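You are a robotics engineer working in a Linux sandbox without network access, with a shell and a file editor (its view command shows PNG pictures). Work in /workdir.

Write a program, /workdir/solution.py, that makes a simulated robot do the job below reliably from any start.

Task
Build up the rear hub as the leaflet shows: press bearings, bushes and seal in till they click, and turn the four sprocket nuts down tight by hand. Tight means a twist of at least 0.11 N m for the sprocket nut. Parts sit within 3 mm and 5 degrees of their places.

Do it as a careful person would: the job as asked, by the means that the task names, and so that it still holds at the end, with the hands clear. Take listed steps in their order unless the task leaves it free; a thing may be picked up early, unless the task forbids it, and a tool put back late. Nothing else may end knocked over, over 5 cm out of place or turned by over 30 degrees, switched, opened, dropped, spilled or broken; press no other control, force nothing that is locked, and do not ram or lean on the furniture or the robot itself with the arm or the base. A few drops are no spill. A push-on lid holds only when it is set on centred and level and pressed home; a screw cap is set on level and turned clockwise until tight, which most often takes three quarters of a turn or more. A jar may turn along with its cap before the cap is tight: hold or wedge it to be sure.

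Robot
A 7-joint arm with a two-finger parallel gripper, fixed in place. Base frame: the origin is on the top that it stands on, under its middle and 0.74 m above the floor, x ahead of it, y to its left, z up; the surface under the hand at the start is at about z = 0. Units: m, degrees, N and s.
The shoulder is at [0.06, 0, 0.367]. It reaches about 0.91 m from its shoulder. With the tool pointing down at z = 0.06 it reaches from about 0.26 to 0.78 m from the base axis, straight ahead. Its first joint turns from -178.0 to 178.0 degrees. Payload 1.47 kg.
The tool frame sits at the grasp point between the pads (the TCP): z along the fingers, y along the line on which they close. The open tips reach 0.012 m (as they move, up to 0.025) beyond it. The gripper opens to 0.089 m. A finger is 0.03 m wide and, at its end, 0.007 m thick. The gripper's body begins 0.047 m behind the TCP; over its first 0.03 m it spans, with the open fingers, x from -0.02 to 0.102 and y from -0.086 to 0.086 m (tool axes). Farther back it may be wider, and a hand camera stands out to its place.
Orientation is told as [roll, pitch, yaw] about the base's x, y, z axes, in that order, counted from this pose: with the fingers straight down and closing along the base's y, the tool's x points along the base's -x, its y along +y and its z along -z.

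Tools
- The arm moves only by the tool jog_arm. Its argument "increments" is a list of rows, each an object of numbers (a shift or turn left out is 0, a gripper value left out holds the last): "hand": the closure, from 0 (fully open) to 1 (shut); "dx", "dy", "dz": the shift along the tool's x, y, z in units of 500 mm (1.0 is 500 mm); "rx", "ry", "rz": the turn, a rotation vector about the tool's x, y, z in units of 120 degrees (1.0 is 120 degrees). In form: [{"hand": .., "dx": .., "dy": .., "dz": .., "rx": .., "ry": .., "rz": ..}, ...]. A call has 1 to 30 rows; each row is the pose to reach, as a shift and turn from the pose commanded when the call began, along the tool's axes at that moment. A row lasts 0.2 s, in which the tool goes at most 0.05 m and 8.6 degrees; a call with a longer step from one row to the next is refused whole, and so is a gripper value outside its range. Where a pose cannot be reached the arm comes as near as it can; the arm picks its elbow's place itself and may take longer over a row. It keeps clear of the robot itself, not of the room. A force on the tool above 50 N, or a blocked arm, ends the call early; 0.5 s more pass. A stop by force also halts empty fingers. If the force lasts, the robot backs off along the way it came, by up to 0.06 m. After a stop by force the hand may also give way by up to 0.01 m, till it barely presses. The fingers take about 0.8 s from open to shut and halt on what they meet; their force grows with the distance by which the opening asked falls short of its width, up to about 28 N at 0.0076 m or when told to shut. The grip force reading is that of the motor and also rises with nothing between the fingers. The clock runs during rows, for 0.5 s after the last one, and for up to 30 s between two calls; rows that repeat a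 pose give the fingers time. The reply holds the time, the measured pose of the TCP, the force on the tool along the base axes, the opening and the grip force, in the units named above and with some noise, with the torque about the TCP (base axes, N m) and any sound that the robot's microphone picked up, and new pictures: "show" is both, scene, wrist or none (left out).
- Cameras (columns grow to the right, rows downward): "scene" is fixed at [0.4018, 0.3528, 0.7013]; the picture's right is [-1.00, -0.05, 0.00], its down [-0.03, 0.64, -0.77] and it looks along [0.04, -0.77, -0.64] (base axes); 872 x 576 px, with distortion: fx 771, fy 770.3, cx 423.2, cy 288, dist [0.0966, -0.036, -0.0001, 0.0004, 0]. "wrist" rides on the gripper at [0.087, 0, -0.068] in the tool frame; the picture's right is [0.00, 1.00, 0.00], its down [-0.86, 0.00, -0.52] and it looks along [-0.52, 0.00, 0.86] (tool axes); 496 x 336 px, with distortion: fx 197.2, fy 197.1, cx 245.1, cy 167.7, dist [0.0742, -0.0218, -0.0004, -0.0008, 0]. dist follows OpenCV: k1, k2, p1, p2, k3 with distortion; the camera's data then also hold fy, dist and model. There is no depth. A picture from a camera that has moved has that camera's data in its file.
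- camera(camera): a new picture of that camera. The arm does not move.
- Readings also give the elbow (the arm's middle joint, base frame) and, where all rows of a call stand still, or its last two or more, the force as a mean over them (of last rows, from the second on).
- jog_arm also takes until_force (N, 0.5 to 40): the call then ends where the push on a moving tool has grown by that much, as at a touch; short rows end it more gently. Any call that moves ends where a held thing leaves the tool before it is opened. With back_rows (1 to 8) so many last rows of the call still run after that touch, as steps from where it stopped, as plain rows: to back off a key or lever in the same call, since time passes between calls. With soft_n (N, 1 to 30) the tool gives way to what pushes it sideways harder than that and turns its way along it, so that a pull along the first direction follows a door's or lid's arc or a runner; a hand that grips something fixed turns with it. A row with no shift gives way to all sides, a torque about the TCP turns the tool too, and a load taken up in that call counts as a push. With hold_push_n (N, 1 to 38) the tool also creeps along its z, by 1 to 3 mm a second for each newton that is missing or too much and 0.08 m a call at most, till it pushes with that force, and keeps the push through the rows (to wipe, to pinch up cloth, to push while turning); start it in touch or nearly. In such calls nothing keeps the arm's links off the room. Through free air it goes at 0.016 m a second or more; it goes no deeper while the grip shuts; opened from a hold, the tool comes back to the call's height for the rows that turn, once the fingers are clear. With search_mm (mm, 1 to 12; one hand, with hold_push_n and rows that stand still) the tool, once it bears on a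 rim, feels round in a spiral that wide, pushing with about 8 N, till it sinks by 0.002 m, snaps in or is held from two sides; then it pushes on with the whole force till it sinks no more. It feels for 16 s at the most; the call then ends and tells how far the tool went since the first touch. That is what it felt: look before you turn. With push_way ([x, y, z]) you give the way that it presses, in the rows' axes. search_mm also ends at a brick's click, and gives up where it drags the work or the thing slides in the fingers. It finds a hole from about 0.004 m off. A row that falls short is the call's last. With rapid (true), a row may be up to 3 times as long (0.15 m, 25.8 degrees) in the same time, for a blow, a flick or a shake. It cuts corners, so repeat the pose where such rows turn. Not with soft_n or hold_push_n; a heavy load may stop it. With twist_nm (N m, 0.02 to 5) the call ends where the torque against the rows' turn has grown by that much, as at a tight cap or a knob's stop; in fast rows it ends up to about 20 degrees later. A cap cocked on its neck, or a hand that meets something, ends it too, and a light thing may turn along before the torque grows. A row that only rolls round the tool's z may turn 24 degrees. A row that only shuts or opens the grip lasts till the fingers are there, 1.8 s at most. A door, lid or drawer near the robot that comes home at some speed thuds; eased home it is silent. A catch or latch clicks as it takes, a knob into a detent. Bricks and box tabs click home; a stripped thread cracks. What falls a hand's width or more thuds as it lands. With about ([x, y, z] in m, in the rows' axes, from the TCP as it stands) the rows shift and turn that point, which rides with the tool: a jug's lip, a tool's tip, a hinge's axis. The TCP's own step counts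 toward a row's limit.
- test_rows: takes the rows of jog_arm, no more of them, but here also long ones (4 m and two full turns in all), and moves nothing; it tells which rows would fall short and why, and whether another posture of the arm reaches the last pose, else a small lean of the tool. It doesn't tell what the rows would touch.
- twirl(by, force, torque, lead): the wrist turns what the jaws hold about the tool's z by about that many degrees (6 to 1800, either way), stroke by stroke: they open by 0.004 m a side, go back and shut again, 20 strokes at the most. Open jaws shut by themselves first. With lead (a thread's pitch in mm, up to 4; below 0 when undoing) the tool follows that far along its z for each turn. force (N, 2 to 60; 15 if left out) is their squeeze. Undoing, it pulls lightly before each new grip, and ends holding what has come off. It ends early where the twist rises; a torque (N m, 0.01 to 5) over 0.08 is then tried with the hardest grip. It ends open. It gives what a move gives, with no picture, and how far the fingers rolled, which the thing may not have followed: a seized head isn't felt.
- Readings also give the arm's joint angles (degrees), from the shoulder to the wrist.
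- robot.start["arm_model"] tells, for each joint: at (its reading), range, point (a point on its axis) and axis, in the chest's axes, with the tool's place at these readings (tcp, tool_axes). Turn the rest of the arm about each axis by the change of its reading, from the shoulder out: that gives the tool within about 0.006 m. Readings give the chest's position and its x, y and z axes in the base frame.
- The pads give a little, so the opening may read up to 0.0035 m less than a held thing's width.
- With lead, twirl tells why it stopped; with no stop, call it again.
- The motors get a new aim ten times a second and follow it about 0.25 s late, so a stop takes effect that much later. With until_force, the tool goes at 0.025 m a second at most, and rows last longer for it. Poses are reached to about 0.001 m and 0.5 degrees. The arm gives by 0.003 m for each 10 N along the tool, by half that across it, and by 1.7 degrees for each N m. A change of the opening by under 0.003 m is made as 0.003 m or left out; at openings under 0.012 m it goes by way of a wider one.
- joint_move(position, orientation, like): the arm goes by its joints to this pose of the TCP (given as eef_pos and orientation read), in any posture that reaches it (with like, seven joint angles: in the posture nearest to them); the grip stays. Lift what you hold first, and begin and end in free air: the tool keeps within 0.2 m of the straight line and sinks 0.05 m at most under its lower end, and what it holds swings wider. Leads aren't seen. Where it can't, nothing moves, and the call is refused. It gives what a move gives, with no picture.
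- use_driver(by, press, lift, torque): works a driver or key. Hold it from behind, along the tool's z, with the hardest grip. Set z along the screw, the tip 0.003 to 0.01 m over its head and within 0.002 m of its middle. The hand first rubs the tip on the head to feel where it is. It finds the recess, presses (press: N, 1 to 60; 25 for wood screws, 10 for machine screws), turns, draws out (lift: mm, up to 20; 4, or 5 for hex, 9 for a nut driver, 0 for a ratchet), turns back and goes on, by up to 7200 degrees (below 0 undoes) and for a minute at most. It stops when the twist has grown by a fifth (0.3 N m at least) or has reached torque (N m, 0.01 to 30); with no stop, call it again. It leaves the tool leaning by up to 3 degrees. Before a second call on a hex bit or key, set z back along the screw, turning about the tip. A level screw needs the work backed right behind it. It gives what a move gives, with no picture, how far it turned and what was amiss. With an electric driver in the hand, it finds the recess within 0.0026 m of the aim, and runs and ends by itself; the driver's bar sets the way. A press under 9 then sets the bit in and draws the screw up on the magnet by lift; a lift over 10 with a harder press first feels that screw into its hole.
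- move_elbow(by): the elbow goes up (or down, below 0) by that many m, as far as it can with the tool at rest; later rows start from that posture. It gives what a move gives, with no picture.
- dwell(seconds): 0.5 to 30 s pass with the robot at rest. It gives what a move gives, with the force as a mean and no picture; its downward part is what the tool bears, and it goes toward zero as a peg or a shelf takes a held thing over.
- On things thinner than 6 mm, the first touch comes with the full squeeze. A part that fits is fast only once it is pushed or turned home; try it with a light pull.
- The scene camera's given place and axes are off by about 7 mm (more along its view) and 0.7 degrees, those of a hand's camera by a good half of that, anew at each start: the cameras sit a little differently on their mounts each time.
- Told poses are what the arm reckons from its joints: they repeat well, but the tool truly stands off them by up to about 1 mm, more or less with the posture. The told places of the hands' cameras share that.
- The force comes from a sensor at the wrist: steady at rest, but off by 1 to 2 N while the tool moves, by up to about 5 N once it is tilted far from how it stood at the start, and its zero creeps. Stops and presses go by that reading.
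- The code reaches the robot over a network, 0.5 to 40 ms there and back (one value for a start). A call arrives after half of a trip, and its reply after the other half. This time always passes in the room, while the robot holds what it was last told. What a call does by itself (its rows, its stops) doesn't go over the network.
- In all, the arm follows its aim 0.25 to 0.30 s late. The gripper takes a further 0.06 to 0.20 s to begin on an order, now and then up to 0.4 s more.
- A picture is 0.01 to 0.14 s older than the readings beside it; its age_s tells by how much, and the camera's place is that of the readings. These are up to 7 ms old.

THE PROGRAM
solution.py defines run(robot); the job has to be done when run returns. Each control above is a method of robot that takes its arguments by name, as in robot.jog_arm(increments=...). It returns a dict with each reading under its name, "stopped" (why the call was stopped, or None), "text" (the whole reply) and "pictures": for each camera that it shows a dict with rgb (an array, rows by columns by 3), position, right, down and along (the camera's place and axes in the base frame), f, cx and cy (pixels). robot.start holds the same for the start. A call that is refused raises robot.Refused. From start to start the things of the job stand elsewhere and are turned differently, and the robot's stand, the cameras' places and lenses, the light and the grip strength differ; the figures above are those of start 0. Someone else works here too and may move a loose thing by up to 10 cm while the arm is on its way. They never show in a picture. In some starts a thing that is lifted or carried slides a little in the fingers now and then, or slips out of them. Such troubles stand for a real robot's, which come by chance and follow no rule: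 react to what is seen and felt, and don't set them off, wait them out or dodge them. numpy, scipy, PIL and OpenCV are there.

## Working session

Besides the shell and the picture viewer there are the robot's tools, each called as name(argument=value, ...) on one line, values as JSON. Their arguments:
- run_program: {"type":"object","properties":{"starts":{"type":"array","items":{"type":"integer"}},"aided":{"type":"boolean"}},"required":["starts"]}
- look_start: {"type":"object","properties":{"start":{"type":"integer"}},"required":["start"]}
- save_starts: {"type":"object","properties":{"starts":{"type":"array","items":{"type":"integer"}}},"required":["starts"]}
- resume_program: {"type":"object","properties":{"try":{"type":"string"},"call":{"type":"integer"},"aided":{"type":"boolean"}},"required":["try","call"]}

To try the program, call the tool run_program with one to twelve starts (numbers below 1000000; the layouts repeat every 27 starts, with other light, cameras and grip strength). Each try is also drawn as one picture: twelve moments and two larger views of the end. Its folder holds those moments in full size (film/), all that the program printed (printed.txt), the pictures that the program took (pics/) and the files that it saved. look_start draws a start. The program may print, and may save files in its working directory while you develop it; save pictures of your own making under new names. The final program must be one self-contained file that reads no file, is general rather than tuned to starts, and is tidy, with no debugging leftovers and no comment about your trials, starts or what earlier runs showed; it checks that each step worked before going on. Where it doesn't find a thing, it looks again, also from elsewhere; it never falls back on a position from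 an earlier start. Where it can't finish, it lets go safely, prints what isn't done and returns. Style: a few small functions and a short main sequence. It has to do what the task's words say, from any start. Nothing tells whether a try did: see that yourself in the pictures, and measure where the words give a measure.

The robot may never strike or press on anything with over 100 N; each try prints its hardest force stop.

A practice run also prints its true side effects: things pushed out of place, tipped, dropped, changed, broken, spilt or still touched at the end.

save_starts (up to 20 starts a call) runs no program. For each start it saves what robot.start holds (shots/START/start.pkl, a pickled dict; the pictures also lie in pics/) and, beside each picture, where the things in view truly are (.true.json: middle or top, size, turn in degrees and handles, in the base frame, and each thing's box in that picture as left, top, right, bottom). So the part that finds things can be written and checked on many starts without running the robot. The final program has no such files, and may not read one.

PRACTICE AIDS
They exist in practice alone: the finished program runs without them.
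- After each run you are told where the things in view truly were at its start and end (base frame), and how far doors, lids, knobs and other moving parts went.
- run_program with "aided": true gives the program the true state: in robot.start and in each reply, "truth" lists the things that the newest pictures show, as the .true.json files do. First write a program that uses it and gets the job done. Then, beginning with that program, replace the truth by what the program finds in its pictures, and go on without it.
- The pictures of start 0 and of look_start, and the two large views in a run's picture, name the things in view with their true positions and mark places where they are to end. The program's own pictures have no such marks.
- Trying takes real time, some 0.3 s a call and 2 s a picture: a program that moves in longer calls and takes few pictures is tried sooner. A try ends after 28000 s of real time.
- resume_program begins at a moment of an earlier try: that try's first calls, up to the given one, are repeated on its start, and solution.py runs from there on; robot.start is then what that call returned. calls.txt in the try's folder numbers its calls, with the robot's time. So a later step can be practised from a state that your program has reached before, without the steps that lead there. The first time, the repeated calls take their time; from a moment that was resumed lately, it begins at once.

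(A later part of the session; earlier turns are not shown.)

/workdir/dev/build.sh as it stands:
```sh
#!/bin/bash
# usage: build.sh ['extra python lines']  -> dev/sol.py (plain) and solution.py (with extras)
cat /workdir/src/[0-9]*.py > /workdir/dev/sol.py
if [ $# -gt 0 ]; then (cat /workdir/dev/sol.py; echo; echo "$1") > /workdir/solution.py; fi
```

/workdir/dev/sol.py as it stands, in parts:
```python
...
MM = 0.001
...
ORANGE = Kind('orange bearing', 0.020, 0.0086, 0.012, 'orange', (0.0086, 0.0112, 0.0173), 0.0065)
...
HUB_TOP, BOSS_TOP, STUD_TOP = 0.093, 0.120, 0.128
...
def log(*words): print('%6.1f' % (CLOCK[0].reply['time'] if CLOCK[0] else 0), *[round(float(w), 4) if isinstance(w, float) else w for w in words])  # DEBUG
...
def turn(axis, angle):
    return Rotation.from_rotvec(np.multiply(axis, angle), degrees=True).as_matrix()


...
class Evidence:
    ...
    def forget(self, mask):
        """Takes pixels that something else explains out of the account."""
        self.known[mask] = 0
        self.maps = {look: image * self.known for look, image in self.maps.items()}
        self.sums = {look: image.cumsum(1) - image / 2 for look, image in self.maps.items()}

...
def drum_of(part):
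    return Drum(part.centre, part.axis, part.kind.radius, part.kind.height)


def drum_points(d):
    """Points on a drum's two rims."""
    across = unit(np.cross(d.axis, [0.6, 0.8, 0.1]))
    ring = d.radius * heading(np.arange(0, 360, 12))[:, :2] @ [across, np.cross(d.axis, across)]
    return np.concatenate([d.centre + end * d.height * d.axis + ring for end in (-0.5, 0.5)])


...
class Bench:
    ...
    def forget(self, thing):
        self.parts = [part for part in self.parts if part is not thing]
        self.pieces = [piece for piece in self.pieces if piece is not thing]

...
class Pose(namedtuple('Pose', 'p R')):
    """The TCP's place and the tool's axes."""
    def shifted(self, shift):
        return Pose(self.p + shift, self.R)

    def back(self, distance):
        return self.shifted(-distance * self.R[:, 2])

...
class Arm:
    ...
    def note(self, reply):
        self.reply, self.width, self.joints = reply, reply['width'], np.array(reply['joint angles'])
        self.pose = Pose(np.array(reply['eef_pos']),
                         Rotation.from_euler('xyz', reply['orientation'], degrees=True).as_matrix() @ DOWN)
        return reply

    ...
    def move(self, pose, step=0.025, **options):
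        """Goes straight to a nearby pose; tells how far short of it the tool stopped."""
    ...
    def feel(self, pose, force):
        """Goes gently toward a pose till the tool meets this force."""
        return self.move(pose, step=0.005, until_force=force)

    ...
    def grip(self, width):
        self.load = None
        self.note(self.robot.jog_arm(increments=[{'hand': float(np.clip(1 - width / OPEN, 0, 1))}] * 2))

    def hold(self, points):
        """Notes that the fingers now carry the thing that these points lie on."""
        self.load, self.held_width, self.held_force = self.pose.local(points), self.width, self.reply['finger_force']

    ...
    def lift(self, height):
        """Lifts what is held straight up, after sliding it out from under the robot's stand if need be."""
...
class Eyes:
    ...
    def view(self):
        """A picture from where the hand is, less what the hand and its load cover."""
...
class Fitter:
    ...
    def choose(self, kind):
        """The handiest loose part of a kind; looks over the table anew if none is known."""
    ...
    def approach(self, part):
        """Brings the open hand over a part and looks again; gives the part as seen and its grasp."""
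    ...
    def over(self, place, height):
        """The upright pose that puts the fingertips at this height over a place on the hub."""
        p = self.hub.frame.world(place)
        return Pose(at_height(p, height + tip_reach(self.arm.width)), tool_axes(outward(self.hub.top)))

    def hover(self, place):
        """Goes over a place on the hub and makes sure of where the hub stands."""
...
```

run_program(starts=[9,7], aided=true)

```text
start 9: the program ran to its end; ended at 104 s after 68 calls; force stops 2, the hardest at 50 N; side effects: none; picture: runs/012_start9/film.png
truly, at the start (base frame, m): rear hub middle [0.404, -0.281, 0.056], turned 39.0 degrees; dark spacer tube middle [0.431, -0.454, 0.043], turned -148.0 degrees; sprocket carrier middle [0.566, -0.452, 0.043], turned -45.0 degrees; short axle collar middle [0.294, -0.448, 0.03], turned -45.0 degrees; gold chain sprocket middle [0.241, -0.162, 0.035], turned -45.0 degrees; orange wheel bearing middle [0.354, -0.44, 0.024], turned 41.0 degrees; rubber drive bush middle [0.318, -0.491, 0.028], turned -15.0 degrees; rubber drive bush middle [0.391, -0.52, 0.028], turned -92.0 degrees; rubber drive bush middle [0.405, -0.617, 0.028], turned -129.0 degrees; rubber drive bush middle [0.438, -0.638, 0.028], turned -49.0 degrees; blue carrier bearing middle [0.464, -0.526, 0.025], turned -45.0 degrees; brown dust seal middle [0.519, -0.581, 0.022], turned -45.0 degrees; sprocket nut middle [0.084, -0.234, 0.024], turned -45.0 degrees; sprocket nut middle [0.125, -0.303, 0.024], turned 109.0 degrees; sprocket nut middle [0.121, -0.356, 0.006], turned 140.0 degrees; sprocket nut middle [0.19, -0.374, 0.024], turned 1.0 degrees
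truly, at the end (base frame, m): rear hub middle [0.404, -0.281, 0.056], turned 39.0 degrees; dark spacer tube middle [0.405, -0.281, 0.055], turned -142.0 degrees; sprocket carrier middle [0.566, -0.452, 0.043], turned -45.0 degrees; short axle collar middle [0.294, -0.448, 0.03], turned -45.0 degrees; gold chain sprocket middle [0.241, -0.162, 0.035], turned -45.0 degrees; orange wheel bearing middle [0.404, -0.281, 0.093], turned 61.0 degrees; rubber drive bush middle [0.318, -0.491, 0.028], turned -15.0 degrees; rubber drive bush middle [0.391, -0.52, 0.028], turned -92.0 degrees; rubber drive bush middle [0.405, -0.617, 0.028], turned -129.0 degrees; rubber drive bush middle [0.438, -0.638, 0.028], turned -49.0 degrees; blue carrier bearing middle [0.464, -0.526, 0.025], turned -45.0 degrees; brown dust seal middle [0.519, -0.581, 0.022], turned -45.0 degrees; sprocket nut middle [0.084, -0.234, 0.024], turned -45.0 degrees; sprocket nut middle [0.125, -0.303, 0.024], turned 109.0 degrees; sprocket nut middle [0.121, -0.356, 0.006], turned 140.0 degrees; sprocket nut middle [0.19, -0.374, 0.024], turned 1.0 degrees
48.0]
  44.2   centred [true r tube off [0.6 0.1 0. ] tilt 0 yaw -148.0]
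  49.0 closed spacer tube short 0.0002 w 0.0216 28.3 [0.0, 0.3, 0.0]
  53.1 confirm hub 0.7131 [-0.0881 -0.4514 -0.1243] yaw 39.1178 [true ar hub off [  0.3  -0.3 -56. ] tilt 0 yaw 39.0]
  56.8 lowered spacer tube tips 0.0936 short 0.0009 force: [-0.1, 0.0, 0.1] | moment: [-0.02, 0.0, -0.01] | stopped in row 9: the force on the tool changed by as much as was asked; the commanded pose now lies on the row's line, as far along as the tool got
  58.7 == 1 orange bearing call 36
  58.7 grasp [0.     0.     0.0234] facing 0.0 tilt 0.0 0.053 None
  64.0 refit 1 orange bearing [ 0.3532 -0.4399  0.024 ] tilt 0 to 0 score 0.36 [-0.75  0.25  0.  ] [true earing off [-0.8  0.1  0. ] tilt 0 yaw 41.0]
  64.0   centred [true earing off [-0.4 -0.5  0. ] tilt 0 yaw 41.0]
  69.0 closed orange bearing short 0.0005 w 0.0396 28.2 [0.3, 0.2, 0.4]
  73.4 confirm hub 0.7062 [0.0462 0.0069 0.0684] yaw 39.1863 [true ar hub off [  0.3  -0.3 -56. ] tilt 0 yaw 39.0]
  76.5 lowered orange bearing tips 0.096 short 0.003 force: [0.3, 0.4, -0.7] | moment: [-0.06, 0.03, 0.0] | stopped in row 3: the force on the tool changed by as much as was asked; the commanded pose now lies on the row's line, as far along as the tool got
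  84.1 searched 0.0936 force: [0.8, 0.3, 0.7] | moment: [-0.06, 0.06, -0.02] | the tool went since the first touch: [-0.0015, 0.0003, -0.0019] | stopped in row 2: it sank and bears again, or is held from two sides; the commanded pose is now the measured one
  90.8 touch 35 tips 0.1033 off 10.3249 force: [-0.3, 0.7, 1.7] | moment: [0.0, 0.04, -0.01] | stopped in row 5: the force on the tool passed its limit at 50 N (the readings are from after the stop); the commanded pose is now the measured one
  96.2 touch 40 tips 0.1007 off 7.7249 force: [-1.0, 2.5, 3.6] | moment: [0.0, 0.08, -0.04] | stopped in row 9: the force on the tool passed its limit at 50 N (the readings are from after the stop); the commanded pose is now the measured one
 101.8 touch 40 tips 0.1012 off 8.2249 force: [-1.6, 0.7, 4.2] | moment: [0.0, 0.09, -0.01] | stopped in row 10: the force on the tool changed by as much as was asked; the commanded pose now lies on the row's line, as far along as the tool got
Stopped: the orange bearing does not go home. Not done: orange bearing, drive bush, drive bush, drive bush, drive bush, carrier, blue bearing, dust seal, sprocket, sprocket nut, sprocket nut, sprocket nut, sprocket nut, axle collar

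start 7: the program ran to its end; ended at 93 s after 67 calls; force stops 0; side effects: none; picture: runs/012_start7/film.png
truly, at the start (base frame, m): rear hub middle [0.412, -0.351, 0.056], turned -53.0 degrees; dark spacer tube middle [0.083, -0.366, 0.043], turned 156.0 degrees; sprocket carrier middle [0.531, -0.487, 0.043], turned -45.0 degrees; short axle collar middle [0.126, -0.331, 0.03], turned 83.0 degrees; gold chain sprocket middle [0.206, -0.197, 0.035], turned -45.0 degrees; orange wheel bearing middle [0.375, -0.508, 0.024], turned -45.0 degrees; rubber drive bush middle [0.277, -0.53, 0.028], turned -4.0 degrees; rubber drive bush middle [0.341, -0.607, 0.028], turned -66.0 degrees; rubber drive bush middle [0.391, -0.62, 0.028], turned -45.0 degrees; rubber drive bush middle [0.411, -0.698, 0.028], turned 127.0 degrees; blue carrier bearing middle [0.429, -0.561, 0.025], turned -45.0 degrees; brown dust seal middle [0.484, -0.617, 0.022], turned -45.0 degrees; sprocket nut middle [0.049, -0.269, 0.024], turned -45.0 degrees; sprocket nut middle [0.089, -0.31, 0.024], turned -45.0 degrees; sprocket nut middle [0.1, -0.408, 0.006], turned -82.0 degrees; sprocket nut middle [0.19, -0.467, 0.024], turned 68.0 degrees
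truly, at the end (base frame, m): rear hub middle [0.412, -0.351, 0.056], turned -53.0 degrees; dark spacer tube middle [0.412, -0.35, 0.055], turned -161.0 degrees; sprocket carrier middle [0.531, -0.487, 0.043], turned -45.0 degrees; short axle collar middle [0.126, -0.331, 0.03], turned 83.0 degrees; gold chain sprocket middle [0.206, -0.197, 0.035], turned -45.0 degrees; orange wheel bearing middle [0.412, -0.351, 0.093], turned -32.0 degrees; rubber drive bush middle [0.277, -0.53, 0.028], turned -4.0 degrees; rubber drive bush middle [0.341, -0.607, 0.028], turned -66.0 degrees; rubber drive bush middle [0.391, -0.62, 0.028], turned -45.0 degrees; rubber drive bush middle [0.411, -0.698, 0.028], turned 127.0 degrees; blue carrier bearing middle [0.429, -0.562, 0.025], turned -45.0 degrees; brown dust seal middle [0.484, -0.617, 0.022], turned -45.0 degrees; sprocket nut middle [0.049, -0.269, 0.024], turned -45.0 degrees; sprocket nut middle [0.089, -0.31, 0.024], turned -45.0 degrees; sprocket nut middle [0.1, -0.408, 0.006], turned -82.0 degrees; sprocket nut middle [0.19, -0.467, 0.024], turned 68.0 degrees
 0 to 0 score 1.13
  30.4    sprocket nut [ 0.1912 -0.4674  0.0235] tilt 0 to 0 score 1.18
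  30.4    sprocket nut [ 0.0495 -0.2694  0.0235] tilt 0 to 0 score 0.93
  30.4 == 0 spacer tube call 23
  30.4 grasp [0.    0.    0.038] facing 0.0 tilt 0.0 0.035 None
  41.4 refit 1 spacer tube [ 0.0843 -0.3652  0.043 ] tilt 0 to 0 score 1.58 [0.25 1.   0.  ] [true r tube off [1.3 0.8 0. ] tilt 0 yaw 156.0]
  41.4   centred [true r tube off [ 1.1 -1.   0. ] tilt 0 yaw 156.0]
  46.1 closed spacer tube short 0.0008 w 0.0221 28.0 [-0.1, -0.1, 0.1]
  50.9 confirm hub 0.6741 [ 0.0313 -0.1583 -0.0446] yaw 36.8234 [true ar hub off [  0.2  -0.  -56. ] tilt 0 yaw -53.0]
  54.8 lowered spacer tube tips 0.0933 short 0.0006 force: [-0.2, -0.2, 0.2] | moment: [0.01, 0.01, -0.01]
  56.6 == 1 orange bearing call 36
  56.6 grasp [0.     0.     0.0234] facing 0.0 tilt 0.0 0.053 None
  61.8 refit 1 orange bearing [ 0.3762 -0.5088  0.024 ] tilt 0 to 0 score 0.31 [-0.25 -0.5   0.  ] [true earing off [ 1.2 -0.8  0. ] tilt 0 yaw -45.0]
  61.8   centred [true earing off [ 1.2 -1.   0. ] tilt 0 yaw -45.0]
  67.0 closed orange bearing short 0.0016 w 0.04 27.5 [0.2, 0.0, 0.1]
  70.7 confirm hub 0.6698 [ 0.3109  0.3291 -0.0327] yaw 36.7907 [true ar hub off [  0.5   0.3 -56. ] tilt 0 yaw -53.0]
  72.9 lowered orange bearing tips 0.0954 short 0.0025 force: [0.1, 0.0, -0.7] | moment: [0.0, 0.05, 0.0] | stopped in row 2: the force on the tool changed by as much as was asked; the commanded pose now lies on the row's line, as far along as the tool got
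  79.8 touch 35 tips 0.1027 off 9.7249 force: [-2.1, 1.8, 3.2] | moment: [0.02, 0.02, -0.01] | stopped in row 8: the force on the tool changed by as much as was asked; the commanded pose now lies on the row's line, as far along as the tool got
  85.4 touch 40 tips 0.1021 off 9.1249 force: [-2.3, 1.4, 4.0] | moment: [-0.02, -0.02, -0.02] | stopped in row 10: the force on the tool changed by as much as was asked; the commanded pose now lies on the row's line, as far along as the tool got
  90.9 touch 40 tips 0.1028 off 9.8249 force: [-1.3, 1.3, 2.5] | moment: [0.01, 0.03, 0.0] | stopped in row 9: the force on the tool changed by as much as was asked; the commanded pose now lies on the row's line, as far along as the tool got
Stopped: the orange bearing does not go home. Not done: orange bearing, drive bush, drive bush, drive bush, drive bush, carrier, blue bearing, dust seal, sprocket, sprocket nut, sprocket nut, sprocket nut, sprocket nut, axle collar
```

```bash
cd /workdir; head -24 runs/012_start9/printed.txt | cut -c1-200; grep -i "orange" runs/006_start9/printed.txt | cut -c1-300; cat dev/ex2.py; ls runs/012_start9/film
```

```text
   6.1 hub roughly 0.7314 [ 0.4047 -0.2816 39.2377] [-0. -0. -5.  0.  0.  0.]
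  26.1 calibrated [ 0.4044 -0.2809 39.2421] [  0.3584  -0.3499 314.9905] [-1.1494  1.4566 -5.4876  0.19    0.2554  0.0665]
  29.9 locate sprocket 0.907 [-0.2475  0.4045 -0.0679] yaw 314.9226 [true rocket off [  0.5  -0.1 -35. ] tilt 0 yaw -45.0]
  32.4 locate carrier 0.7625 [-0.2353  0.1716 -0.0238] yaw 314.9667 [true arrier off [  0.7  -0.3 -43. ] tilt 0 yaw -45.0]
  32.4    blue bearing [ 0.4644 -0.5264  0.025 ] tilt 0 to 0 score 0.37
  32.4    orange bearing [ 0.3539 -0.4401  0.024 ] tilt 0 to 0 score 0.38
  32.4    dust seal [ 0.5188 -0.5818  0.022 ] tilt 0 to 0 score 0.72
  32.4    axle collar [ 0.2949 -0.4482  0.03  ] tilt 0 to 0 score 1.05
  32.4    drive bush [ 0.405  -0.6177  0.028 ] tilt 0 to 0 score 1.00
  32.4    drive bush [ 0.4389 -0.6381  0.028 ] tilt 0 to 0 score 1.28
  32.4    drive bush [ 0.3186 -0.4914  0.028 ] tilt 0 to 0 score 1.16
  32.4    sprocket nut [ 0.1213 -0.3557  0.0055] tilt 0 to 0 score 1.13
  32.4    drive bush [ 0.3915 -0.5202  0.028 ] tilt 0 to 0 score 1.48
  32.4    sprocket nut [ 0.1908 -0.374   0.0235] tilt 0 to 0 score 1.00
  32.4    sprocket nut [ 0.1257 -0.3037  0.0235] tilt 0 to 0 score 1.08
  32.4    sprocket nut [ 0.0847 -0.2345  0.0235] tilt 0 to 0 score 0.84
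  32.4    spacer tube [ 0.4315 -0.4547  0.043 ] tilt 0 to 0 score 2.40
  32.4 == 0 spacer tube call 23
  32.4 grasp [0.    0.    0.038] facing 0.0 tilt 0.0 0.035 None
  44.2 refit 1 spacer tube [ 0.4318 -0.4539  0.043 ] tilt 0 to 0 score 1.59 [0.25 0.75 0.  ] [true r tube off [0.8 0.1 0. ] tilt 0 yaw -148.0]
  44.2   centred [true r tube off [0.6 0.1 0. ] tilt 0 yaw -148.0]
  49.0 closed spacer tube short 0.0002 w 0.0216 28.3 [0.0, 0.3, 0.0]
  53.1 confirm hub 0.7131 [-0.0881 -0.4514 -0.1243] yaw 39.1178 [true ar hub off [  0.3  -0.3 -56. ] tilt 0 yaw 39.0]
  56.8 lowered spacer tube tips 0.0936 short 0.0009 force: [-0.1, 0.0, 0.1] | moment: [-0.02, 0.0, -0.01] | stopped in row 9: the force on the tool changed by as much as was asked; the commanded pose 
grip orange [0.3531, -0.4409, 0.0477] F [0.3, -0.2, 0.4] M [-0.03, 0.04, -0.01] w 0.0396 28.0 t 46.8  
put orange tip 0.0936 [0.4045, -0.2813, 0.1175] F [-0.8, 0.6, 2.4] M [0.06, 0.01, -0.02] w 0.0396 27.4 t 54.0  
def pick(a,c,ztip,w,xd=None,h=1,tag=''):
    xd=azim(c) if xd is None else xd
    a.grip(H(w+0.02)); p=np.r_[c[:2],ztip+tip(w)]
    go(a,p+0.03*Z,down(xd)); a.shot(tag=tag+' pre'); a.move(p,until_force=6); a.grip(h,2); say(a,'grip '+tag)
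    a.move(a.p+0.05*Z,hold=3); say(a,' lifted'); a.shot(tag=tag+' held')
def put(a,c,ztip,w,xd=None,f=8,tag='',pre=0.02):
    xd=azim(c) if xd is None else xd
    p=np.r_[c[:2],ztip+tip(w)]
    go(a,p+pre*Z,down(xd),0.19); a.shot(tag=tag+' over'); a.move(p,until_force=f,step=0.004); say(a,'put %s tip %.4f'%(tag,a.p[2]-tip(w)))
    a.grip(H(w+0.012),2); say(a,' open'); a.move(a.p+0.03*Z)
def press(a,c,z,w=0,f=35):
    a.grip(H(w),2); p=np.r_[c[:2],z+tip(w)]; a.shot(tag='prepress')
    a.move(p-0.02*Z,until_force=3,step=0.004); say(a,' touch tip %.4f'%(a.p[2]-tip(w)))
    for f in (12,22,35):
        a.move(a.p-0.03*Z,until_force=f,step=0.003); say(a,' press %d tip %.4f'%(f,a.p[2]-tip(w)))
    a.move(a.p+0.04*Z); a.grip(0.3); a.shot(tag='pressed')
def run(robot):
    a=Arm(robot); S=robot.start; a.k=Kin(S)
    C=lambda n,i=0: np.array(things(S,n)[i]['centre'])
    try:
        hub=np.array([0.4043,-0.2812,0.093]); hy=39.1
        go(a,np.r_[0.245,-0.385,0.06],down(-130))
        for w in (0,0.03,0.06):
            a.grip(H(w),2); a.move(a.p-0.04*Z,until_force=2,step=0.003); say(a,'board w=%.3f tip %.4f'%(w,a.p[2]-tip(w))); a.move(a.p+0.012*Z)
        pick(a,C('tube'),0.058,0.022,tag='tube'); put(a,hub,0.094,0.022,tag='tube',pre=0.05); tr(a,'tube')
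        pick(a,C('orange'),0.023,0.04,tag='orange'); put(a,hub,0.092,0.04,tag='orange'); press(a,hub,0.093); tr(a,'orange')
        for i in range(4):
            t=np.radians(hy+45+90*i); c=hub+0.043*np.array([np.cos(t),np.sin(t),0])
            pick(a,C('bush',i),0.028,0.025,tag='bush'); put(a,c,0.094,0.025,tag='bush'); press(a,c,0.093)
        tr(a,'bush')
        pick(a,C('carrier'),0.047,0.056,xd=-45,tag='carrier')
        go(a,np.r_[hub[:2],0.3],down(hy-90),0.3); a.shot('scene',tag='carrier up')
        put(a,hub,0.095,0.056,xd=hy-90,f=20,tag='carrier',pre=0.04); tr(a,'sprocket carrier')
    finally: a.save()
00_0s.png
01_6s.png
02_22s.png
03_30s.png
04_43s.png
05_54s.png
06_61s.png
07_73s.png
08_84s.png
09_89s.png
10_102s.png
11_104s.png
```

View /workdir/runs/012_start9/film.png

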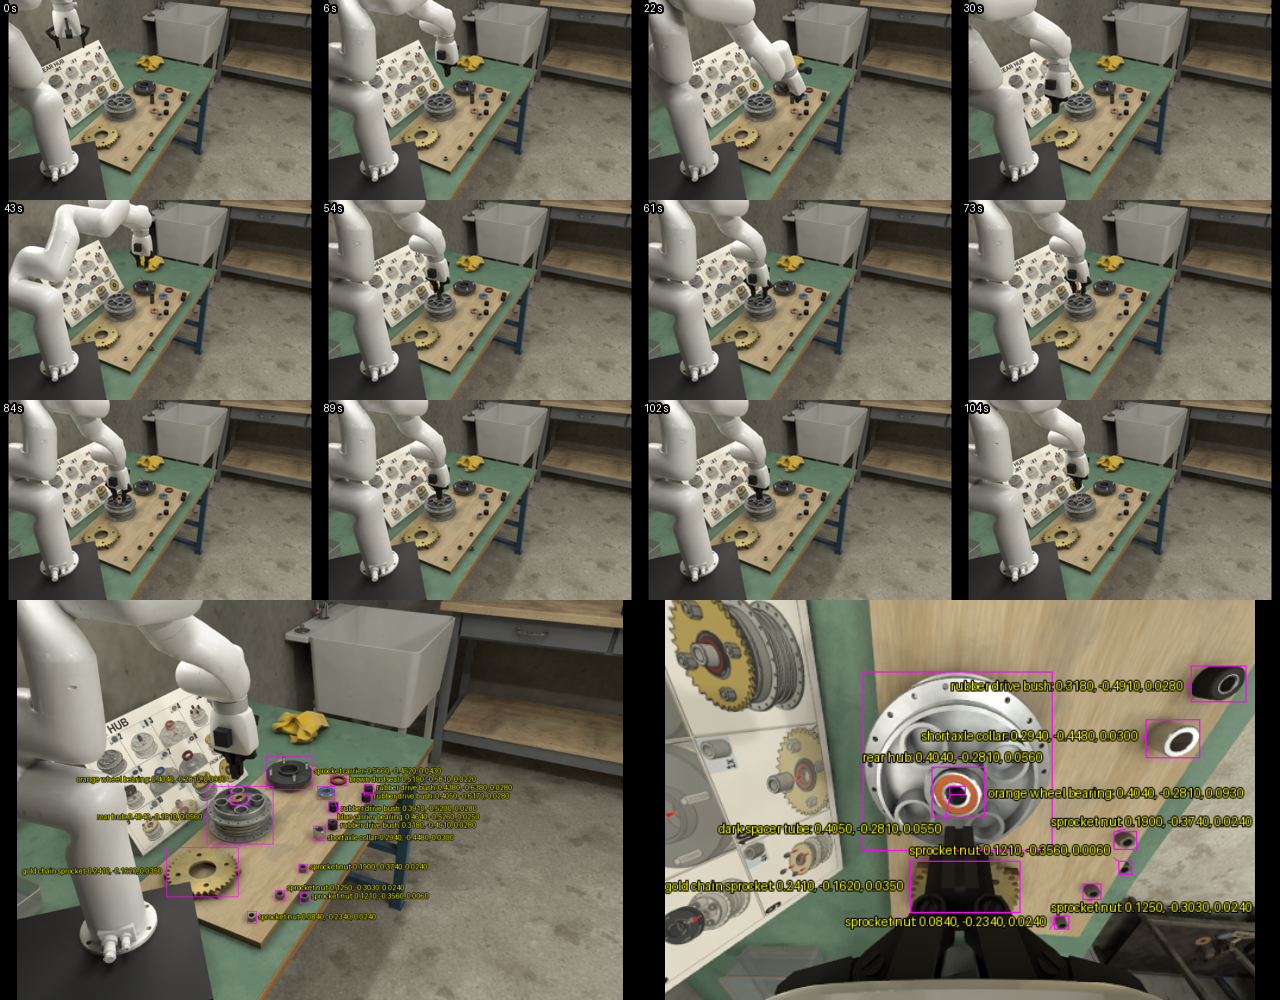

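```bash
cd /workdir; sed -n 9,32p runs/006_start9/printed.txt | cut -c1-230; sed -n 20,32p runs/012_start9/calls.txt | cut -c1-200; grep -n "posture\|refused" runs/012_start*/printed.txt
```

```text
grip orange [0.3531, -0.4409, 0.0477] F [0.3, -0.2, 0.4] M [-0.03, 0.04, -0.01] w 0.0396 28.0 t 46.8  
 lifted [0.3535, -0.4403, 0.0966] F [0.2, 0.1, -0.6] M [-0.02, 0.03, -0.01] w 0.0396 28.4 t 48.3  
put orange tip 0.0936 [0.4045, -0.2813, 0.1175] F [-0.8, 0.6, 2.4] M [0.06, 0.01, -0.02] w 0.0396 27.4 t 54.0  
 open [0.4045, -0.281, 0.1165] F [0.2, 0.0, 0.0] M [0.0, 0.02, -0.01] w 0.0515 0.1 t 55.7  
 touch tip 0.0945 [0.4038, -0.2815, 0.1188] F [-1.5, 1.0, 2.6] M [-0.02, 0.1, 0.0] w 0.0 22.1 t 60.4 row 9: the force on the tool chang 
 press 12 tip 0.0946 [0.4044, -0.2814, 0.1189] F [0.1, 0.1, 0.8] M [-0.01, 0.01, -0.01] w 0.0 22.6 t 61.6 row 3: the force on the tool chang 
 press 22 tip 0.0945 [0.4045, -0.2814, 0.1188] F [-0.5, 0.6, 2.0] M [0.0, 0.07, -0.01] w 0.0 22.2 t 63.1 row 5: the force on the tool chang 
 press 35 tip 0.0934 [0.4045, -0.2814, 0.1177] F [-1.2, 1.3, 2.5] M [-0.01, 0.05, -0.02] w 0.0 21.5 t 64.9 row 7: the force on the tool chang heard: snap
   truth [([0.404, -0.281, 0.087], 59.0, 0)]
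grip bush [0.318, -0.4911, 0.0527] F [0.0, 0.4, -0.1] M [-0.06, 0.0, -0.01] w 0.0244 27.7 t 76.8  
 lifted [0.3181, -0.4909, 0.1027] F [0.3, 0.2, -0.4] M [-0.02, 0.03, -0.01] w 0.0244 27.3 t 78.4  
put bush tip 0.1005 [0.4086, -0.2387, 0.1254] F [-0.1, 1.0, 0.5] M [-0.06, 0.03, -0.02] w 0.0244 27.9 t 86.3 row 5: the force on the tool chang 
 open [0.4086, -0.2387, 0.1254] F [0.3, 0.4, -0.2] M [-0.05, 0.04, -0.01] w 0.0363 0.1 t 87.7  
 touch tip 0.0966 [0.4084, -0.239, 0.1209] F [0.2, 0.4, 0.8] M [-0.05, 0.04, -0.01] w 0.0 21.7 t 92.5 row 11: the force on the tool chan 
 press 12 tip 0.0966 [0.4085, -0.2387, 0.1209] F [0.1, 0.5, 1.2] M [-0.03, 0.07, -0.01] w 0.0 21.7 t 93.7 row 4: the force on the tool chang 
 press 22 tip 0.0960 [0.4087, -0.2391, 0.1203] F [0.1, 0.2, -0.2] M [-0.03, 0.02, -0.02] w 0.0 22.7 t 95.2 row 5: the force on the tool chang heard: snap
 press 35 tip 0.0956 [0.4087, -0.2391, 0.1199] F [-0.8, 0.9, 2.4] M [0.0, 0.04, -0.01] w 0.0 21.5 t 97.0 row 6: the force on the tool chang 
grip bush [0.3916, -0.5195, 0.0537] F [-0.6, 0.9, 2.7] M [-0.01, 0.02, -0.02] w 0.0237 27.5 t 110.3  
 lifted [0.3909, -0.5202, 0.1026] F [0.2, 0.4, -0.1] M [-0.06, 0.02, -0.01] w 0.0237 27.5 t 111.8  
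put bush tip 0.1019 [0.3619, -0.2769, 0.1268] F [0.0, 0.7, 0.4] M [-0.06, 0.05, -0.01] w 0.0237 28.1 t 118.1 row 5: the force on the tool chang 
 open [0.3619, -0.2769, 0.1267] F [0.4, 0.4, 0.0] M [-0.06, 0.05, -0.01] w 0.0368 0.0 t 119.2  
 touch tip 0.0966 [0.3612, -0.2767, 0.1209] F [0.1, 0.5, 0.6] M [-0.05, 0.03, -0.01] w 0.0 23.0 t 124.0 row 11: the force on the tool chan 
 press 12 tip 0.0965 [0.3615, -0.2771, 0.1208] F [0.2, 0.3, 0.9] M [-0.04, 0.05, 0.0] w 0.0 22.7 t 125.2 row 3: the force on the tool chang 
 press 22 tip 0.0965 [0.3618, -0.2777, 0.1208] F [-0.3, 0.7, 2.2] M [-0.04, 0.06, -0.01] w 0.0 22.8 t 126.7 row 5: the force on the tool chang 
20 29.9 s joint_move
21 29.9 s camera
22 32.4 s joint_move
23 32.4 s camera
24 42.8 s jog_arm
25 44.2 s joint_move
26 44.2 s camera
27 47.7 s jog_arm
28 49.0 s jog_arm
29 50.6 s jog_arm
30 51.6 s joint_move
31 53.1 s joint_move
32 53.1 s camera
runs/012_start7/printed.txt:2:  24.2 posture [-82.5977  -5.5577   0.0005 147.4039   0.0026  38.1536   0.0158] [-74.6  -5.5  -8.  147.4  -1.4  38.1   1. ] None
```

```bash
cd /workdir; cat > dev/tr1.py <<'E'
def settle(arm, pose, n=3):
    errs=[]
    for _ in range(n):
        arm.move(pose); e=arm.pose.p-pose.p; errs.append((e*1e3).round(1).tolist())
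        if np.abs(e).max()<0.00021: break
    return errs
def still(arm):
    arm.note(arm.robot.jog_arm(increments=[{}]*3)); r=arm.reply
    return np.array(r.get('mean force',r['force'])),np.array(r['moment'])
def trial(f):
    arm,eyes=f.arm,f.eyes
    part,grasp=f.approach(f.choose(ORANGE))
    g1=Pose(grasp.pose.p,turn(Z,60)@grasp.pose.R); g2=Pose(grasp.pose.p,turn(Z,-30)@grasp.pose.R)
    arm.move(g1.back(0.03)); arm.feel(g1,5); log('g1',(arm.pose.p-g1.p)*1e3,settle(arm,g1)); arm.grip(0); log('closed',(arm.pose.p-g1.p)*1e3)
    arm.grip(0.05); arm.move(g2); log('g2',(arm.pose.p-g1.p)*1e3,settle(arm,g2)); arm.grip(0); log('closed',(arm.pose.p-g1.p)*1e3, arm.width)
    f.bench.forget(part); arm.hold(drum_points(drum_of(part))); arm.lift(0.04)
    f.hover(0*Z); hang=0.0055
    base=f.over(0*Z,HUB_TOP+hang+0.002); R=base.R
    log('hub',settle(arm,base)); log(list(arm.reply.keys()))
    for d in [(0,0),(.5,0),(-.5,0),(0,.5),(0,-.5),(1,0),(-1,0),(0,1),(0,-1),(0,1.5),(0,-1.5),(1.5,0),(-1.5,0),(2,0),(-2,0)]:
        p=base.shifted(R@np.r_[d,0]*MM); e=settle(arm,p); F0,M0=still(arm)
        arm.move(p.shifted(-0.0045*Z),step=0.0005,until_force=1.5); st=bool(arm.reply['stopped']); at=(arm.pose.p-base.p)@R*1e3
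        F,M=still(arm)
        log(d,len(e),'at',at.round(1),'STOP' if st else 'free','dF',((F-F0)@R).round(1),'dM',((M-M0)@R).round(2))
        arm.move(arm.pose.shifted(0.005*Z))
    eyes.view()
TRIAL=trial
E
dev/build.sh "$(cat dev/tr1.py)"
```

```text
(no output)
```

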